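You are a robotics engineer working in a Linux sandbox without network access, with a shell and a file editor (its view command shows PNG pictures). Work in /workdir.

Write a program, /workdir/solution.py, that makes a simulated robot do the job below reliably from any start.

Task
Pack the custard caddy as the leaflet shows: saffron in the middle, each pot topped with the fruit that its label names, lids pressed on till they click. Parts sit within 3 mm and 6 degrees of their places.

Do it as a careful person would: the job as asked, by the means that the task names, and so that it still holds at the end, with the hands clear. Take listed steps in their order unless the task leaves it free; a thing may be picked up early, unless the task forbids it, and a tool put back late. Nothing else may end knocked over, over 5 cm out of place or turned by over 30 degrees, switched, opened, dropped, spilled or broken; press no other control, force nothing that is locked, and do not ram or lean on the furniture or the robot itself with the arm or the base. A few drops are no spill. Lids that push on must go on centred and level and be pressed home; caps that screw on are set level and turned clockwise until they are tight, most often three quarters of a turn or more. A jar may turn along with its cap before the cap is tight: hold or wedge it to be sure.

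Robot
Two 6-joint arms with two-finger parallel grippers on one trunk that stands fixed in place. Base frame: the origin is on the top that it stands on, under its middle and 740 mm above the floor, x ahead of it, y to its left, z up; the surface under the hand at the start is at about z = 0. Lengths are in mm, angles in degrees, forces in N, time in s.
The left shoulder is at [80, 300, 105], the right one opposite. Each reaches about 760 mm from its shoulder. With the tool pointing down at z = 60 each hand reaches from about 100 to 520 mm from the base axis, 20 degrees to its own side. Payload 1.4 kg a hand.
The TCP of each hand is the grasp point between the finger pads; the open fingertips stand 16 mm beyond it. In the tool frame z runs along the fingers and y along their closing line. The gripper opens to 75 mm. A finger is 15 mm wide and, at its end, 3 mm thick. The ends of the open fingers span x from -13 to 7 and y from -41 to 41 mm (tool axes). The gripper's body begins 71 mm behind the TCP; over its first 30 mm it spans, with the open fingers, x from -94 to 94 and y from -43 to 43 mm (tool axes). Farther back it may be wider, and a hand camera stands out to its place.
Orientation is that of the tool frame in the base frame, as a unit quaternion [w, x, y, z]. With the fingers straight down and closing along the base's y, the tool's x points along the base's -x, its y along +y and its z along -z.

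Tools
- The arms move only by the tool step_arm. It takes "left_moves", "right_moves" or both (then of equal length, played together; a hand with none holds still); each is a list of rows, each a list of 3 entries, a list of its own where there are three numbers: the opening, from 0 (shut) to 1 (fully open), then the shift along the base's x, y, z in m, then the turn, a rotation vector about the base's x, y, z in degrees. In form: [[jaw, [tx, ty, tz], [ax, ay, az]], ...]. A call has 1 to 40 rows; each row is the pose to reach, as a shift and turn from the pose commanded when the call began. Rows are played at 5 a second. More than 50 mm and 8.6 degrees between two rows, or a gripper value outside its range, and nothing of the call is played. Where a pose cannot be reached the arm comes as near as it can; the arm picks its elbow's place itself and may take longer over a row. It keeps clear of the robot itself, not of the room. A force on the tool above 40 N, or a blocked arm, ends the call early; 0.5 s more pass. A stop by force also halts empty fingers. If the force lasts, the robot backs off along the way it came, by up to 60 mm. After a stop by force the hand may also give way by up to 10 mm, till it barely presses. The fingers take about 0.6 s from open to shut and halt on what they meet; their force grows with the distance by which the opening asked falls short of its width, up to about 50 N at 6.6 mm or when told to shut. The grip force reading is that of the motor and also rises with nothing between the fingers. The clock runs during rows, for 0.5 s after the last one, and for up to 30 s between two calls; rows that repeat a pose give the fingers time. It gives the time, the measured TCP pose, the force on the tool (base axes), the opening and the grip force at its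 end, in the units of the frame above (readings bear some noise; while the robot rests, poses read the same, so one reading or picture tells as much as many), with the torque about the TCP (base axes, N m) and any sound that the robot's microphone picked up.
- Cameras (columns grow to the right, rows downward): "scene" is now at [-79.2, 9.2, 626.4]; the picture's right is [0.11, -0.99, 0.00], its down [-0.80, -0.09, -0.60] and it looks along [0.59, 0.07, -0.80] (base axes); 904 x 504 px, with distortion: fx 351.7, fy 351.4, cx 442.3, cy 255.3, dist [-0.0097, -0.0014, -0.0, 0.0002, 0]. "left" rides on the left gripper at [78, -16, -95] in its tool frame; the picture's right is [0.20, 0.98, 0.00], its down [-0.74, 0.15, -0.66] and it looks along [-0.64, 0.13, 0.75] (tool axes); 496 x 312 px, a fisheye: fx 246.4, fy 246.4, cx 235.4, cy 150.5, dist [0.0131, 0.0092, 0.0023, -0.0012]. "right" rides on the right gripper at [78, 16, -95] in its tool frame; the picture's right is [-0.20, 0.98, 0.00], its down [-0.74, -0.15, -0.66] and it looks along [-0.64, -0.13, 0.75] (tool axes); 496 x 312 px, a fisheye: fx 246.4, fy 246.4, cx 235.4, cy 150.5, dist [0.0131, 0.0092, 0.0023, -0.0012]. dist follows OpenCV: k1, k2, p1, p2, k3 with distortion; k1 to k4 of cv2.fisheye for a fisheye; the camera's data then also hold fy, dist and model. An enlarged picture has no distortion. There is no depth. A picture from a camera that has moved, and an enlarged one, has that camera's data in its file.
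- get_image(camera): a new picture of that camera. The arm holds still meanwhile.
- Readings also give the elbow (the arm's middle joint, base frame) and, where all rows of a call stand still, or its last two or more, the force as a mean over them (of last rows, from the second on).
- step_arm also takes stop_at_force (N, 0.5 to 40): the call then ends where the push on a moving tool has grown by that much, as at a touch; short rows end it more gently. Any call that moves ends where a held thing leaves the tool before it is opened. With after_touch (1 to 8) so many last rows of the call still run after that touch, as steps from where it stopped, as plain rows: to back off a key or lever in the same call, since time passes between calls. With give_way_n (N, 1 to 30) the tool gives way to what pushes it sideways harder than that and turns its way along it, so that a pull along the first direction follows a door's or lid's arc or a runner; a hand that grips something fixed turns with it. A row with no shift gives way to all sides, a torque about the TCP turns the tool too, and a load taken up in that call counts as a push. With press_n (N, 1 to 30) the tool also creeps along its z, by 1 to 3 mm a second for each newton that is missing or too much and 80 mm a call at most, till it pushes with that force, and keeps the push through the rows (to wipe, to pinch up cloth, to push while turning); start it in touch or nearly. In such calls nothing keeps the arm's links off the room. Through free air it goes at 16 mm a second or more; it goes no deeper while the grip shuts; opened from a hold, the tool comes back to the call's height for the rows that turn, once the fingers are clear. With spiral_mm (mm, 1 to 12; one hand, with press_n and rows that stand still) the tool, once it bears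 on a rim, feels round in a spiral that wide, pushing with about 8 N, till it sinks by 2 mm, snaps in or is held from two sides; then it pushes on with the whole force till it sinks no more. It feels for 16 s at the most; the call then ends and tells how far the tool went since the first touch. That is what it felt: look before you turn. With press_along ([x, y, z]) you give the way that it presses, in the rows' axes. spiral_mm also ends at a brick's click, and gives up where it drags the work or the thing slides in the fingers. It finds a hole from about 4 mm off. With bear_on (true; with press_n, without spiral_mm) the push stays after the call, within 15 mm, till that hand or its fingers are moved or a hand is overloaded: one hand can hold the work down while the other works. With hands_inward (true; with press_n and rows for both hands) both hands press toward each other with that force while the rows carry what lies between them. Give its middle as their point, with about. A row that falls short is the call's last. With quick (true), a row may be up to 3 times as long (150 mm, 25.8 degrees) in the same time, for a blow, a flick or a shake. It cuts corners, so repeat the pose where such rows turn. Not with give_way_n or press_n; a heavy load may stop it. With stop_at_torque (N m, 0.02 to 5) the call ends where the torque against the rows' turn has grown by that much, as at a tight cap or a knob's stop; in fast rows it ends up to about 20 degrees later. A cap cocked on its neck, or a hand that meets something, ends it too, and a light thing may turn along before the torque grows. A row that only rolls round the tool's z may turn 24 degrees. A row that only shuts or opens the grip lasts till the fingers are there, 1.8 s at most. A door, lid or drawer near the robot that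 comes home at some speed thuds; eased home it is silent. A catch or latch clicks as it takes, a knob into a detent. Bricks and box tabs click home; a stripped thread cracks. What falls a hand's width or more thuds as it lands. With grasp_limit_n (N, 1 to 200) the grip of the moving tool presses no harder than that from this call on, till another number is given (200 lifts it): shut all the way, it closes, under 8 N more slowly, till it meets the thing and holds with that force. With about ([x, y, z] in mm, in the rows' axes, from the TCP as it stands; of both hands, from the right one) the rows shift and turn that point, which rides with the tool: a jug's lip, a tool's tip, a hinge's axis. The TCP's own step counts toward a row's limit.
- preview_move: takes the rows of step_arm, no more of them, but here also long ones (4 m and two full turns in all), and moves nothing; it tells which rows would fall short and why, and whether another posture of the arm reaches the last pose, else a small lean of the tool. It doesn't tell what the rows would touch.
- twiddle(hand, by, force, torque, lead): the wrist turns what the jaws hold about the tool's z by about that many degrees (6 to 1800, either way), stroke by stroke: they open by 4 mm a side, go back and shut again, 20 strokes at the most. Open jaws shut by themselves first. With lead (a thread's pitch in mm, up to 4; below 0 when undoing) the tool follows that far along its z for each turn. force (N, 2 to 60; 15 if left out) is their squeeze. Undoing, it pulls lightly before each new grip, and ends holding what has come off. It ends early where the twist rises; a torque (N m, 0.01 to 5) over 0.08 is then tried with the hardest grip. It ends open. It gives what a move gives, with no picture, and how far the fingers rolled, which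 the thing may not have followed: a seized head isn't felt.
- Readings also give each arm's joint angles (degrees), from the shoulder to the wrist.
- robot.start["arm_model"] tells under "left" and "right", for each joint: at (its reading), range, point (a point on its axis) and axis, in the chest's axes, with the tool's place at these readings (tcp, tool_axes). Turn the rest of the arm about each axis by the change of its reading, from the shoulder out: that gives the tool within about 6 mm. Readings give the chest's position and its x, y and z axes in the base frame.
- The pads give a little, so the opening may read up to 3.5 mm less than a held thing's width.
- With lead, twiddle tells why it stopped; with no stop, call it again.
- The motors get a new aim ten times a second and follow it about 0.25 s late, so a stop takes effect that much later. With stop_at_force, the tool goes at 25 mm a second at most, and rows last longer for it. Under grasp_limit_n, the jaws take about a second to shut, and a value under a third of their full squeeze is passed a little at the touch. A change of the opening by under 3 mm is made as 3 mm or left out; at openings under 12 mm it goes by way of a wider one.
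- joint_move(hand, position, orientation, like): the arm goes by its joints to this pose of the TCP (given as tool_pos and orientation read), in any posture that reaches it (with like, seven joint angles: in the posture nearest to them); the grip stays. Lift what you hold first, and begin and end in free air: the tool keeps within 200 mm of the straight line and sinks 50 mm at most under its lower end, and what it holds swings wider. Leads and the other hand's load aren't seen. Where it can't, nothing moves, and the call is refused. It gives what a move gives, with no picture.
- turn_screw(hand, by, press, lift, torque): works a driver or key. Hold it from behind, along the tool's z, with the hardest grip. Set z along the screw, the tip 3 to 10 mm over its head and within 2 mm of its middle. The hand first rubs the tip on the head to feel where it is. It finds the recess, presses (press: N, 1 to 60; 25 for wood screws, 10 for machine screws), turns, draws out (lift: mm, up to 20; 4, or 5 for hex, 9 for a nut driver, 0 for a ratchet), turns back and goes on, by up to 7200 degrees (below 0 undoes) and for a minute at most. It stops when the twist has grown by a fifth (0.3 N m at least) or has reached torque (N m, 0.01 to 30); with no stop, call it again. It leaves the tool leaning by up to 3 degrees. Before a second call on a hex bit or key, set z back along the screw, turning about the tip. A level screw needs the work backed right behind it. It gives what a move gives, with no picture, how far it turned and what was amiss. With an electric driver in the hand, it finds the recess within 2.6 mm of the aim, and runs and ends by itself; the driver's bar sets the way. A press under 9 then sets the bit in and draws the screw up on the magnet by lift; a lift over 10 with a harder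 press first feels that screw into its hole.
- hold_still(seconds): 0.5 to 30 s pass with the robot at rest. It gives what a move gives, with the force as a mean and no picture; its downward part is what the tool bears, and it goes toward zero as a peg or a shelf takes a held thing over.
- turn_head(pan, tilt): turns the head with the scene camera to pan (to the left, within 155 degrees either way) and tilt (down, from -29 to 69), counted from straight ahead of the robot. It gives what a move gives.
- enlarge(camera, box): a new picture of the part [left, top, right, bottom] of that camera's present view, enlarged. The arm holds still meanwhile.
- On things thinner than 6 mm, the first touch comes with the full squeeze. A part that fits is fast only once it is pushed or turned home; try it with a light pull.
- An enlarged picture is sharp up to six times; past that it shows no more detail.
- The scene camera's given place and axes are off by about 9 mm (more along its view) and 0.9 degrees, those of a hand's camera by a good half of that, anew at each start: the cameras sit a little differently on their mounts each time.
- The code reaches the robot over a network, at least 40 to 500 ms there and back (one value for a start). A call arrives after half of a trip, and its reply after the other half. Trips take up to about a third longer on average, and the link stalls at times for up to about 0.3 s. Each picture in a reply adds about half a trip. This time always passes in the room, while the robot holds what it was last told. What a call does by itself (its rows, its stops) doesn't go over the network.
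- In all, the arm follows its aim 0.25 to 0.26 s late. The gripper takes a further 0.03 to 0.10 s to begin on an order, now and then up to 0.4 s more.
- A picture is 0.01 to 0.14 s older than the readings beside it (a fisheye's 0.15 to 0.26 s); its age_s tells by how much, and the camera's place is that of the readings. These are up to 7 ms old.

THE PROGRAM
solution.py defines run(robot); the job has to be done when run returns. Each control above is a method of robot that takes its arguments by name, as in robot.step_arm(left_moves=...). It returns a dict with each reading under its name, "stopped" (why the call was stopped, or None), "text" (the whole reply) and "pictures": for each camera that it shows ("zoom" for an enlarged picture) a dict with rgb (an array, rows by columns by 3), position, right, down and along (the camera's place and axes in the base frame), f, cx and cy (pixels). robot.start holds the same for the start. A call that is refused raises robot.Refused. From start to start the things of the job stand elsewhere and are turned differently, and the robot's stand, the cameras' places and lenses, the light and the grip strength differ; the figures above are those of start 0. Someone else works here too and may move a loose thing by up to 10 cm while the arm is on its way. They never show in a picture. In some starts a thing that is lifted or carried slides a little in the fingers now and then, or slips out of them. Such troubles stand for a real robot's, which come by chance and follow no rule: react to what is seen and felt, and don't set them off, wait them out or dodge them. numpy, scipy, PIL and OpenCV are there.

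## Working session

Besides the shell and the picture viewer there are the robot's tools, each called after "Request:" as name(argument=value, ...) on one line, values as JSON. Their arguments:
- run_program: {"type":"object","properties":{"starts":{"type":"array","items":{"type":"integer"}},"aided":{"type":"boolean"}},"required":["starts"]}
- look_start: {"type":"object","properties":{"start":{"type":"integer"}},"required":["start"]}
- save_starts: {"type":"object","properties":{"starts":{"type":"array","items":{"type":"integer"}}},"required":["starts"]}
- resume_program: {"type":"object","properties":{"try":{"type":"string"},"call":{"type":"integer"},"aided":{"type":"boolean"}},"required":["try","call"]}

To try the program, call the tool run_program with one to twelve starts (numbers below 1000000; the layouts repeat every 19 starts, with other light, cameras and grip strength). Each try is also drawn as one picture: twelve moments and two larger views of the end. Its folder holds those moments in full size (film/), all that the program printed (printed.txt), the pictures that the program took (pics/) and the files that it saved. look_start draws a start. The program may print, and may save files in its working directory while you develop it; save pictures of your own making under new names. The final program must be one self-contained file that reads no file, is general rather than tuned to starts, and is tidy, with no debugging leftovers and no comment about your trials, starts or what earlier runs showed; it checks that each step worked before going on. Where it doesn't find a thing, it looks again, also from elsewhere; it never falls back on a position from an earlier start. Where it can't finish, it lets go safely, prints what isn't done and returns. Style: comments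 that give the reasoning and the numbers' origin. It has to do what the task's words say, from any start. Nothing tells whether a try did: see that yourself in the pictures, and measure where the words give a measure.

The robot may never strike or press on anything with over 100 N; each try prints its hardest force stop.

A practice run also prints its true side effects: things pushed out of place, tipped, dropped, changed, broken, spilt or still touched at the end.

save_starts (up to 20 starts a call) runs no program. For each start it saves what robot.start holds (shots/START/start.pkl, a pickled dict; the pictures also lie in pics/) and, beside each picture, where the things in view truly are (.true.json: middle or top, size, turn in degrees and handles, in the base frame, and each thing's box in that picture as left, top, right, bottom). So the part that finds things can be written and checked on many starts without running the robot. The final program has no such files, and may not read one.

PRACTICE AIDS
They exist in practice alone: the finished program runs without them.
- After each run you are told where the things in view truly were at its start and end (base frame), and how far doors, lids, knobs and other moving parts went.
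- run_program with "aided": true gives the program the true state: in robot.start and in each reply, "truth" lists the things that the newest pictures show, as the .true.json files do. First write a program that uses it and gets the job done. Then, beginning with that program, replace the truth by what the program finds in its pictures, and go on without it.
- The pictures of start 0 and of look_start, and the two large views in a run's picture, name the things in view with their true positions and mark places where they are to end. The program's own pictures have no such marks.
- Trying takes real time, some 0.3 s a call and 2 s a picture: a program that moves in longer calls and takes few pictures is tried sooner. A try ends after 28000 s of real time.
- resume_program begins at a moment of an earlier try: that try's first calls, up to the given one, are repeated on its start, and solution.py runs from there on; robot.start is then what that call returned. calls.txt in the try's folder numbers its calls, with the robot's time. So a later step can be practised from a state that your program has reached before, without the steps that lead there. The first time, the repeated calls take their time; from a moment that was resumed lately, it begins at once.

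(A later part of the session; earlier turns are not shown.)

```bash
cd /workdir && wc -l src/*.py dev/*.py && cat build.sh
```

```text
     8 src/00_head.py
    99 src/10_geometry.py
   136 src/20_kinematics.py
   288 src/30_edges.py
    68 src/35_solids.py
   199 src/40_shapes.py
   160 src/50_robot.py
    78 src/60_room.py
   253 src/70_survey.py
   191 src/80_plan.py
   399 src/90_job.py
    47 dev/bundle.py
    17 dev/c1.py
    24 dev/cad1.py
    33 dev/cad2.py
    21 dev/cad3.py
    16 dev/cal0.py
    28 dev/d.py
    78 dev/eng0.py
    16 dev/fing0.py
    16 dev/fing1.py
    34 dev/fing2.py
    34 dev/hough.py
    18 dev/kin0.py
    33 dev/kin1.py
    75 dev/lib0.py
     7 dev/mont.py
    18 dev/rec.py
    14 dev/rect.py
    12 dev/rp.py
    47 dev/sh1.py
    34 dev/sh2.py
    15 dev/sh3.py
    30 dev/sh4.py
  1879 dev/sol.py
    26 dev/sv.py
    22 dev/sv2.py
    22 dev/sv3.py
    38 dev/sv4.py
    14 dev/sv5.py
    25 dev/t1.py
    44 dev/trace.py
     7 dev/v1.py
    12 dev/v2.py
  4635 total
#!/bin/bash
# ./build.sh [extra files]: solution.py = src/*.py + extras ; also dev/sol.py (no extras) for offline use
cd /workdir; cat src/*.py > dev/sol.py; cat dev/sol.py "$@" > solution.py; python3 -m py_compile solution.py
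```

```bash
cd /workdir && cat src/00_head.py src/10_geometry.py src/20_kinematics.py src/30_edges.py
```

```text
"""Pack the custard caddy."""
import cv2
import numpy as np
from scipy.ndimage import gaussian_filter1d
from scipy.optimize import least_squares
from scipy.spatial import ConvexHull
from scipy.spatial.transform import Rotation


# ---------------------------------------------------------------------------
# Geometry. Lengths are in mm and angles in radians; a pose is a 4 x 4 matrix.
# Most helpers also take stacks of poses.
# ---------------------------------------------------------------------------

DEG = np.pi / 180
X, Y, UP = np.eye(3)


class Trouble(Exception):
    """A step didn't work; the message says which."""


def norm(v):
    return np.linalg.norm(v, axis=-1)


def unit(v):
    return v / (norm(v)[..., None] + 1e-12)


def rot(turn):
    turn = np.asarray(turn, float)
    return Rotation.from_rotvec(turn.reshape(-1, 3)).as_matrix().reshape(turn.shape + (3,))


def rot_about(axis, angle):
    return rot(np.asarray(angle, float)[..., None] * axis)


def turn_of(R):
    return Rotation.from_matrix(R.reshape(-1, 3, 3)).as_rotvec().reshape(R.shape[:-1])


def pose(R=np.eye(3), p=(0, 0, 0)):
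    R, p = np.asarray(R, float), np.asarray(p, float)
    T = np.zeros(np.broadcast_shapes(R.shape[:-2], p.shape[:-1]) + (4, 4))
    T[..., :3, :3], T[..., :3, 3], T[..., 3, 3] = R, p, 1
    return T


def inv(T):
    R = np.swapaxes(T[..., :3, :3], -1, -2)
    return pose(R, -(R @ T[..., :3, 3:])[..., 0])


def place_of(T, points):
    """Points (n x 3, or one) of frame T in the frame that T is given in."""
    points = np.asarray(points, float)
    if points.ndim == 1:
        return T[..., :3, :3] @ points + T[..., :3, 3]
    return points @ np.swapaxes(T[..., :3, :3], -1, -2) + T[..., None, :3, 3]


def shifted(T, shift):
    return pose(T[..., :3, :3], T[..., :3, 3] + shift)


def moved(T, step):
    """T shifted by step[:3] and turned about its own origin by step[3:], in outer axes."""
    return pose(rot(step[..., 3:]) @ T[..., :3, :3], T[..., :3, 3] + step[..., :3])


def step_between(A, B):
    """The step that moves A onto B."""
    turn = turn_of(B[..., :3, :3] @ np.swapaxes(A[..., :3, :3], -1, -2))
    return np.concatenate([B[..., :3, 3] - A[..., :3, 3], turn], -1)


def standing(x, y, z, yaw=0.0):
    return pose(rot_about(UP, yaw), np.stack(np.broadcast_arrays(x, y, z), -1))


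def tilt_of(T):
    return np.arccos(np.clip(T[..., 2, 2], -1, 1))


def yaw_of(T):
    return np.arctan2(T[..., 1, 0], T[..., 0, 0])


def least_turn(a, b):
    """The smallest rotation that takes direction a to direction b."""
    axis = np.cross(a, b)
    if norm(axis) < 1e-9 and a @ b < 0:
        return rot(np.pi * unit(np.cross(a, X if abs(a[0]) < 0.9 else Y)))
    return rot(unit(axis) * np.arctan2(norm(axis), a @ b))


def tool_axes(heading, lean):
    """Fingers down and closing level, their tips swung by `lean` toward `heading`."""
    return rot_about(UP, heading) @ rot_about(Y, -np.asarray(lean)) @ np.diag([-1.0, 1.0, -1.0])


def grid(*axes):
    """All combinations of the given values, one flat array for each axis."""
    return [a.ravel() for a in np.meshgrid(*axes, indexing="ij")]


# ---------------------------------------------------------------------------
# Kinematics. The numbers are robot.start["arm_model"] turned to the posture
# with the upper arm upright and the forearm and tool level, counted from the
# foot of the first axis. The dummy third joint is left out.
# ---------------------------------------------------------------------------

FOOT = {"left": np.array([60.0, 300, 0]), "right": np.array([60.0, -300, 0])}
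JOINT_AT = np.array([[0, 0, 64], [20, 0, 105], [20, 0, 369], [265, 0, 429],
                     [339.1, 0, 429], [339.1, 0, 429]])
JOINT_AXIS = np.array([UP, Y, Y, Y, UP, X])
TOOL_AT_ZERO = pose([[0, 0, 1], [0, 1, 0], [-1, 0, 0]], [505.4, 0, 385])
WRIST_IN_TOOL = place_of(inv(TOOL_AT_ZERO), JOINT_AT[5])
UPPER_ARM, FOREARM, WRIST_LINK = 264.0, np.hypot(245, 60), 74.1
ELBOW_STRAIGHT = -np.arctan2(245, 60)
# The joints' ranges, less a few degrees for corrections; the elbow stays 14 degrees from straight.
JOINT_LOW = np.array([-140, -80, -62, -84, -80, -112]) * DEG
JOINT_HIGH = np.array([140, 110, 78, 84, 80, 112]) * DEG
# Rough link weights (N) and centres; they only shape the sag, whose size is calibrated.
LINK_WEIGHT = [0, 14.4, 9.6, 4.6, 3.9, 5.9]
LINK_CENTRE = np.array([[0, 0, 80], [20, 0, 237], [142, 0, 399], [302, 0, 429],
                        [339, 0, 429], [405, 0, 429]])


def link_poses(q):
    """How each of the six links has moved from the zero posture."""
    T, links = np.eye(4), []
    for k in range(6):
        R = rot_about(JOINT_AXIS[k], q[..., k])
        T = T @ pose(R, JOINT_AT[k] - R @ JOINT_AT[k])
        links.append(T)
    return links


def forward(q):
    return link_poses(q)[5] @ TOOL_AT_ZERO


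def inverse(T):
    """Joint angles (elbow up) for tool poses. Too far away gives a straight elbow."""
    wrist = place_of(T, WRIST_IN_TOOL)
    yaw = np.arctan2(wrist[..., 1], wrist[..., 0])
    R = rot_about(UP, -yaw) @ T[..., :3, :3] @ TOOL_AT_ZERO[:3, :3].T
    pitch = np.arctan2(-R[..., 2, 0], R[..., 0, 0])
    pitch = np.where(pitch < -np.pi / 2, pitch + 2 * np.pi, pitch)
    out = norm(wrist[..., :2]) - WRIST_LINK * np.cos(pitch) - JOINT_AT[1, 0]
    up = wrist[..., 2] + WRIST_LINK * np.sin(pitch) - JOINT_AT[1, 2]
    bend = np.arccos(np.clip((out ** 2 + up ** 2 - UPPER_ARM ** 2 - FOREARM ** 2)
                             / (2 * UPPER_ARM * FOREARM), -1, 1))
    shoulder = np.arctan2(out, up) - np.arctan2(FOREARM * np.sin(bend),
                                                UPPER_ARM + FOREARM * np.cos(bend))
    elbow = bend + ELBOW_STRAIGHT
    return np.stack([yaw, shoulder, elbow, pitch - shoulder - elbow,
                     np.arcsin(np.clip(R[..., 1, 0], -1, 1)),
                     np.arctan2(-R[..., 1, 2], R[..., 1, 1])], -1)


def gravity_torques(q):
    """The torque (N m) of the arm's own weight about each joint."""
    links = link_poses(q)
    moment, weight, torques = 0.0, 0.0, []
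    for k in range(5, -1, -1):
        moment = moment + LINK_WEIGHT[k] * place_of(links[k], LINK_CENTRE[k])
        weight += LINK_WEIGHT[k]
        lever = moment - weight * place_of(links[k], JOINT_AT[k])
        torques.append(np.sum(np.cross(lever, -UP) * (links[k][..., :3, :3] @ JOINT_AXIS[k]), -1))
    return np.stack(torques[::-1], -1) / 1000


class ArmModel:
    """Turns the motors' readings into the true tool pose, and back.

    The errors are a misplaced camera (6 numbers), the joints' zeros (6), their sag under
    load (6) and a misplaced foot (6). Before any picture each is taken to lie within SPREAD
    of USUAL: the sizes that the robot's description gives, and a sag of some tenths of a
    degree per N m in the small wrist motors.
    """

    USUAL = np.r_[np.zeros(12), np.array([0, 0.03, 0.05, 0.3, 0.3, 0]) * DEG, np.zeros(6)]
    SPREAD = np.r_[[6.0] * 3, [0.5 * DEG] * 3, np.array([1.5, 0.7, 0.8, 2.5, 1.5, 1.8]) * DEG,
                   np.array([0.01, 0.03, 0.06, 0.15, 0.15, 0.01]) * DEG,
                   [12.0, 12.0, 4.0], np.array([0.6, 0.8, 1.2]) * DEG]

    def __init__(self, side, given_mount, errors=USUAL):
        self.side, self.given_mount, self.errors = side, given_mount, errors
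        self.mount = moved(given_mount, errors[:6])
        self.given_foot = pose(p=FOOT[side])
        self.foot = moved(self.given_foot, errors[18:])

    def bend(self, q):
        return self.errors[6:12] + self.errors[12:18] * gravity_torques(q)

    def joints_read(self, reading):
        return inverse(inv(self.given_foot) @ reading)

    def reading_at(self, q):
        return self.given_foot @ forward(q)

    def tool_at(self, q):
        return self.foot @ forward(q + self.bend(q))

    def joints_for(self, tool):
        """The readings of the joints that put the tool truly at this pose."""
        q = inverse(inv(self.foot) @ tool)
        return q - self.bend(q - self.errors[6:12])

    def slack(self, tool):
        """How far the joints stay from their limits there; negative if out of reach."""
        q = self.joints_for(tool)
        room = np.minimum(q - JOINT_LOW, JOINT_HIGH - q).min(-1)
        bent = inverse(inv(self.foot) @ tool)[..., 2] > ELBOW_STRAIGHT + 10 * DEG
        return np.where(bent, room, -1.0)

    def calibrated(self, sightings, fingers):
        """The model that best explains (joint readings, true camera pose) pairs.

        `fingers` is the Fit of the tool in the camera's picture, if there is one. A pose is
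        trusted to 0.5 mm and 0.15 degrees: the rounding of the readings and the joints' play.
        """
        q = np.array([s[0] for s in sightings])
        seen = np.array([s[1] for s in sightings])
        noise = np.r_[[0.5] * 3, [0.15 * DEG] * 3]

        def trial(z):
            return ArmModel(self.side, self.given_mount, self.USUAL + z * self.SPREAD)

        def misfit(z):
            model = trial(z)
            parts = [z, (step_between(seen, model.tool_at(q) @ model.mount) / noise).ravel()]
            if fingers is not None:
                parts.append(fingers.weight @ step_between(fingers.pose, inv(model.mount)))
            return np.concatenate(parts)

        start = (self.errors - self.USUAL) / self.SPREAD
        return trial(least_squares(misfit, start, loss="soft_l1", f_scale=2.0).x)


# ---------------------------------------------------------------------------
# Fitting shapes to pictures. A shape lists samples of the edges that it shows
# to an eye, one a row: the point, the direction along the edge, a direction
# across it, and the change of colour expected on crossing that way. A colour
# is three logarithms: of the brightness, of red over green and of green over
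# blue. Differences of these don't depend on the light or the colour cast.
# ---------------------------------------------------------------------------

POINT, ALONG, ACROSS, CHANGE = slice(0, 3), slice(3, 6), slice(6, 9), slice(9, 12)


def brighter(size):
    return [size, 0, 0]


def any_change(size):
    """An edge of about this contrast, which may go either way."""
    return [size, np.nan, np.nan]


def edge_rows(points, along, across, change):
    return np.hstack([np.broadcast_to(np.asarray(a, float), points.shape)
                      for a in (points, along, across, change)])


def line(a, b, across, count, change):
    a, b = np.asarray(a, float), np.asarray(b, float)
    share = (np.arange(count)[:, None] + 1) / (count + 1)
    return edge_rows(a + share * (b - a), unit(b - a), across, change)


def rectangle(x0, x1, y0, y1, z, spacing, change):
    nx, ny = max(2, round((x1 - x0) / spacing)), max(2, round((y1 - y0) / spacing))
    return np.vstack([line((x0, y0, z), (x1, y0, z), -Y, nx, change),
                      line((x0, y1, z), (x1, y1, z), Y, nx, change),
                      line((x0, y0, z), (x0, y1, z), -X, ny, change),
                      line((x1, y0, z), (x1, y1, z), X, ny, change)])


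def arc(radius, z, change, eye=X, span=(0, 180), count=48, centre=(0, 0)):
    """The part of a level circle that lies `span` degrees either way from the eye's side."""
    angle = (np.arange(count) + 0.5) * 360 / count - 180
    angle = angle[(abs(angle) >= span[0]) & (abs(angle) <= span[1])] * DEG
    angle = angle + np.arctan2(eye[1], eye[0])
    out = np.stack([np.cos(angle), np.sin(angle), 0 * angle], 1)
    return edge_rows(radius * out + [centre[0], centre[1], z], np.cross(UP, out), out, change)


class Convex:
    """The hull of some points, its faces coloured by `paint(centres, normals)`.

    Colours count against the white of the table and the boards. The edges that show
    are the outline, and the creases between faces of unlike colour.
    """

    def __init__(self, cloud, paint, count):
        hull = ConvexHull(cloud)
        self.cloud, self.count, self.planes = cloud[hull.vertices], count, hull.equations
        a, b, c = cloud[hull.simplices.T]
        self.centres, self.areas = (a + b + c) / 3, norm(np.cross(b - a, c - a)) / 2
        self.colours = np.broadcast_to(paint(self.centres, self.planes[:, :3]), self.centres.shape)
        face, corner = np.nonzero(hull.neighbors > np.arange(len(self.planes))[:, None])
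        self.faces = np.stack([face, hull.neighbors[face, corner]], 1)
        self.starts = cloud[hull.simplices[face, (corner + 1) % 3]]
        self.spans = cloud[hull.simplices[face, (corner + 2) % 3]] - self.starts
        self.crease = norm(np.diff(self.colours[self.faces], axis=1)[:, 0]) > 0.15

    def edges(self, eye):
        facing = (self.planes @ np.r_[eye, 1] > 0)[self.faces]
        shown = np.flatnonzero((facing[:, 0] != facing[:, 1]) | (facing[:, 0] & self.crease))
        ends = np.cumsum(norm(np.cross(self.spans[shown], unit(self.starts[shown] - eye))))
        at = (np.arange(self.count) + 0.5) * ends[-1] / self.count
        pick = np.searchsorted(ends, at)
        k = shown[pick]
        share = (ends[pick] - at) / np.diff(ends, prepend=0)[pick]
        points = self.starts[k] + share[:, None] * self.spans[k]
        near, far = np.where(facing[k, :1], self.faces[k], self.faces[k, ::-1]).T
        across = unit(np.cross(self.spans[k], points - eye))
        across *= np.sign(np.sum(across * (points - self.centres[near]), 1))[:, None]
        change = facing[k].all(1)[:, None] * self.colours[far] - self.colours[near]
        return edge_rows(points, unit(np.cross(across, points - eye)), across, change)


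class View:
    """An enlarged picture (these have no distortion) and the pose of its camera.

    It is `plain` while the things of interest are seen against the white table.
    """

    def __init__(self, picture, camera):
        self.rgb = np.asarray(picture["rgb"])
        self.f, self.centre = picture["f"], np.array([picture["cx"], picture["cy"]])
        self.size = np.array(self.rgb.shape[1::-1])
        self.camera, self.plain = camera, True
        self.hidden = np.zeros(self.rgb.shape[:2], np.uint8)
        self._colours = {}

    @property
    def eye(self):
        return self.camera[:3, 3]

    def colours(self, blur):
        """The smoothed picture's colours; 8 is added to quieten the grain in the dark."""
        if blur not in self._colours:
            rgb = cv2.GaussianBlur(self.rgb.astype(np.float32), (0, 0), blur) + 8
            log = np.log(rgb)
            self._colours[blur] = np.dstack([np.log(cv2.cvtColor(rgb, cv2.COLOR_RGB2GRAY)), log[..., :2] - log[..., 1:]])
        return self._colours[blur]

    def depth(self, points):
        return (points - self.eye) @ self.camera[:3, 2]

    def project(self, points):
        local = (points - self.eye) @ self.camera[:3, :3]
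        return self.centre + self.f * local[..., :2] / np.maximum(local[..., 2:], 1.0)

    def ray(self, pixel):
        flat = (np.asarray(pixel, float) - self.centre) / self.f
        return unit(flat @ self.camera[:3, :2].T + self.camera[:3, 2])

    def point_at_height(self, pixel, z):
        ray = self.ray(pixel)
        return self.eye + ray * (z - self.eye[2]) / np.minimum(ray[..., 2:], -1e-3)

    def shows(self, pixels):
        inside = np.all((pixels > 2) & (pixels < self.size - 3), -1)
        at = np.clip(np.rint(pixels), 0, self.size - 1).astype(int)
        return inside & (self.hidden[at[..., 1], at[..., 0]] == 0)

    def paint(self, mask, points, margin=0.0):
        """Fills the silhouette of convex points, widened by `margin` mm, in a mask."""
        points = points[self.depth(points) > 15]
        if len(points) >= 3:
            hull = cv2.convexHull(np.clip(self.project(points), -9000, 9000).astype(np.int32))
            cv2.fillConvexPoly(mask, hull, 1)
            width = round(2 * margin * self.f / self.depth(points).mean())
            if width > 1:
                cv2.polylines(mask, [hull], True, 1, min(width, 200))
        return mask

    def hide(self, points, margin=0.0):
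        self.paint(self.hidden, points, margin)


class Crossings:
    """For one shape in one view: how much of an edge there is along each sample's normal."""

    def __init__(self, shape, T, view, basis, reach):
        rows = shape.edges(place_of(inv(T), view.eye))
        self.expected = len(rows)
        rows = rows[view.shows(view.project(place_of(T, rows[:, POINT])))]
        self.view, self.points = view, rows[:, POINT]
        points = place_of(T, self.points)
        self.pixels = view.project(points)
        along = unit(view.project(points + 0.05 * rows[:, ALONG] @ T[:3, :3].T) - self.pixels)
        across = view.project(points + 0.05 * rows[:, ACROSS] @ T[:3, :3].T) - self.pixels
        self.normal = along @ np.array([[0.0, 1], [-1, 0]])
        self.normal *= np.sign(np.sum(self.normal * across, 1))[:, None]
        self.slopes = self.slopes_at(T, basis)
        # Sample no finer than the shape's own detail, so that big soft edges look sharp.
        self.pixels_per_mm = view.f / max(view.depth(T[:3, 3]), 40.0)
        self.pitch = float(np.clip(np.round(2 * shape.detail * self.pixels_per_mm) / 2, 1, 4))
        wanted = reach * self.pixels_per_mm if reach else 2.5 * norm(self.slopes).max(initial=0)
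        self.half = int(np.clip(wanted / self.pitch, 3, 90))
        self.strength = self.measure(along, rows[:, CHANGE]) if len(rows) else np.zeros((0, 2 * self.half + 1))

    def offsets_at(self, T):
        moved_to = self.view.project(place_of(T, self.points))
        return np.sum((moved_to - self.pixels) * self.normal, -1)

    def slopes_at(self, T, basis):
        return ((self.offsets_at(moved(T, 1e-3 * basis.T)) - self.offsets_at(T)) / 1e-3).T

    def measure(self, along, change):
        steps = np.arange(-self.half - 3, self.half + 4)[:, None] * self.pitch
        colours = 0.0
        for side in (-1.5, 0.0, 1.5):
            at = self.pixels[:, None] + steps * self.normal[:, None] + side * self.pitch * along[:, None]
            colours = colours + cv2.remap(self.view.colours(0.7 * self.pitch), at.astype(np.float32), None,
                                          cv2.INTER_LINEAR, borderMode=cv2.BORDER_REPLICATE) / 3
        # Brightness is sharp: half of a change falls within one sample either side. The cameras
        # smear hue, so that is compared three samples either side.
        light, hue = colours[:, 4:-2, 0] - colours[:, 2:-4, 0], colours[:, 6:, 1:] - colours[:, :-6, 1:]
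        wanted_light, wanted_hue = change[:, :1], np.nan_to_num(change[:, 1:])
        by_light = light / (0.5 * wanted_light + 1e-6)
        by_light = np.where(np.isnan(change[:, 1:2]), abs(by_light), np.maximum(by_light, 0))
        # Where the hue changes it decides, for a shadow can reverse the brightness; that only sharpens.
        like = np.einsum("nsc,nc->ns", hue, unit(wanted_hue))
        unlike = np.sqrt(np.maximum(norm(hue) ** 2 - like ** 2, 0))
        by_hue = np.clip((like - 0.5 * unlike) / (0.6 * norm(wanted_hue)[:, None] + 1e-6), 0, 1.5)
        if not self.view.plain:
            by_hue = np.minimum(norm(hue) / 0.25 + abs(light) / 0.15, 1.5)
        by_hue *= 0.8 + 0.5 * np.sqrt(abs(light) / (0.5 * abs(wanted_light) + 0.1))
        return np.where(norm(wanted_hue)[:, None] > 0.2, by_hue, by_light)

    def nearest(self, width):
        """The best edge within about `width` samples of each sample: its offset and strength."""
        s, k = self.strength, np.arange(len(self.strength))
        peak = (s[:, 1:-1] >= s[:, :-2]) & (s[:, 1:-1] > s[:, 2:])
        near = np.exp(-0.5 * (np.arange(1 - self.half, self.half) / width) ** 2)
        j = np.argmax(np.tanh(s[:, 1:-1]) * peak * near, 1) + 1
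        left, top, right = s[k, j - 1], s[k, j], s[k, j + 1]
        fine = np.clip(0.5 * (left - right) / np.minimum(left - 2 * top + right, -1e-9), -0.5, 0.5)
        return j - self.half + fine, top * peak[k, j - 1]


class Fit:
    """A fitted pose, the share of the edges in view that were found, and the share in view.

    `weight` times a step from the pose gives that step in standard deviations.
    """

    def __init__(self, T, score=0.0, shown=0.0, weight=np.zeros((6, 6))):
        self.pose, self.score, self.shown, self.weight = T, score, shown, weight


def freedom(shift, turn=0.0, axes=np.eye(3), lever=(0, 0, 0)):
    """Columns: the steps of one standard deviation that a fit may make.

    Shifts (mm) and turns (degrees) count along `axes`; the turns are about the point that
    lies at `lever` from the shape's origin.
    """
    shifts = (axes * np.broadcast_to(shift, 3)).T
    turns = (axes * np.broadcast_to(turn, 3) * DEG).T
    steps = np.vstack([np.hstack([shifts, 0 * shifts]),
                       np.hstack([np.cross(lever, turns), turns])])
    return steps[norm(steps) > 0].T


def search(shape, T, view, basis, rng):
    """Random search, coarse to fine, for the step that lays most samples on edges."""
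    c = Crossings(shape, T, view, basis, None)
    count, samples = basis.shape[1], np.arange(len(c.strength))
    mean, spread = np.zeros(count), np.eye(count)
    for share in (0.12, 0.08, 0.05, 0.03, 0.02):
        trials = mean + rng.standard_normal((700, count)) @ spread.T
        trials[0] = mean
        blur = max(0.8, share * c.half / 2.5)
        strength = gaussian_filter1d(np.tanh(c.strength ** 2), blur, axis=1) * max(1.0, blur)
        strength[:, [0, -1]] = 0
        at = np.clip(np.rint(trials @ c.slopes.T / c.pitch).astype(int) + c.half, 0, 2 * c.half)
        found = strength[samples, at].sum(1) / (len(samples) + 1)
        best = trials[np.argsort(0.004 * np.sum(trials ** 2, 1) - found)[:24]]
        mean = best[:5].mean(0)
        spread = np.linalg.cholesky((best - mean).T @ (best - mean) / 20 + 1e-4 * np.eye(count))
    return moved(T, basis @ mean)


def refine(shape, T, view, basis, prior):
    """Gauss-Newton on the nearest edges, in ever narrower windows, held gently to `prior`."""
    unbasis = np.linalg.pinv(basis)
    for width in (4.0, 2.5, 1.5, 1.0, 1.0):
        c = Crossings(shape, T, view, basis, 3 * width * shape.detail)
        offset, strength = c.nearest(width)
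        slopes, trust = c.slopes / c.pitch, np.tanh(strength ** 2)
        drift, z = unbasis @ step_between(prior, T), np.zeros(basis.shape[1])
        for _ in range(4):
            # Neighbouring samples err alike, so each is given an error of a whole sample.
            weights = trust / (1 + ((offset - slopes @ z) / (0.5 * width)) ** 2)
            z = np.linalg.solve(slopes.T @ (weights[:, None] * slopes) + np.eye(len(z)),
                                slopes.T @ (weights * offset) - drift)
        T = moved(T, basis @ z)
    hits = trust * np.exp(-0.5 * (offset - slopes @ z) ** 2)
    values, vectors = np.linalg.eigh(slopes.T @ (weights[:, None] * slopes))
    return Fit(T, hits.sum() / max(len(hits), 12), len(hits) / c.expected,
               (vectors * np.sqrt(np.maximum(values, 0))).T @ unbasis)


def fit(shape, guesses, view, leeway, tries=1):
    """The best Fit of a shape in a view, from one or more guesses at its pose.

    `leeway` is a freedom, or a function that gives the freedom for a guess. A shape that is
    larger than its model looks nearer; `shape.doubt` is that share, which is taken out again.
    """
    rng, best = np.random.default_rng(0), None
    for guess in np.reshape(guesses, (-1, 4, 4)):
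        nearer = np.r_[shape.doubt * (view.eye - guess[:3, 3]), 0, 0, 0]
        basis = np.column_stack([leeway(guess) if callable(leeway) else leeway, nearer])
        for _ in range(tries):
            T = guess
            for share in (1.0, 0.4):
                T = search(shape, T, view, share * basis, rng)
            result = refine(shape, T, view, basis, guess)
            result.pose = moved(result.pose, -nearer * (np.linalg.pinv(basis)[-1] @ step_between(guess, result.pose)))
            if best is None or result.score * result.shown > best.score * best.shown:
                best = result
    return best
```

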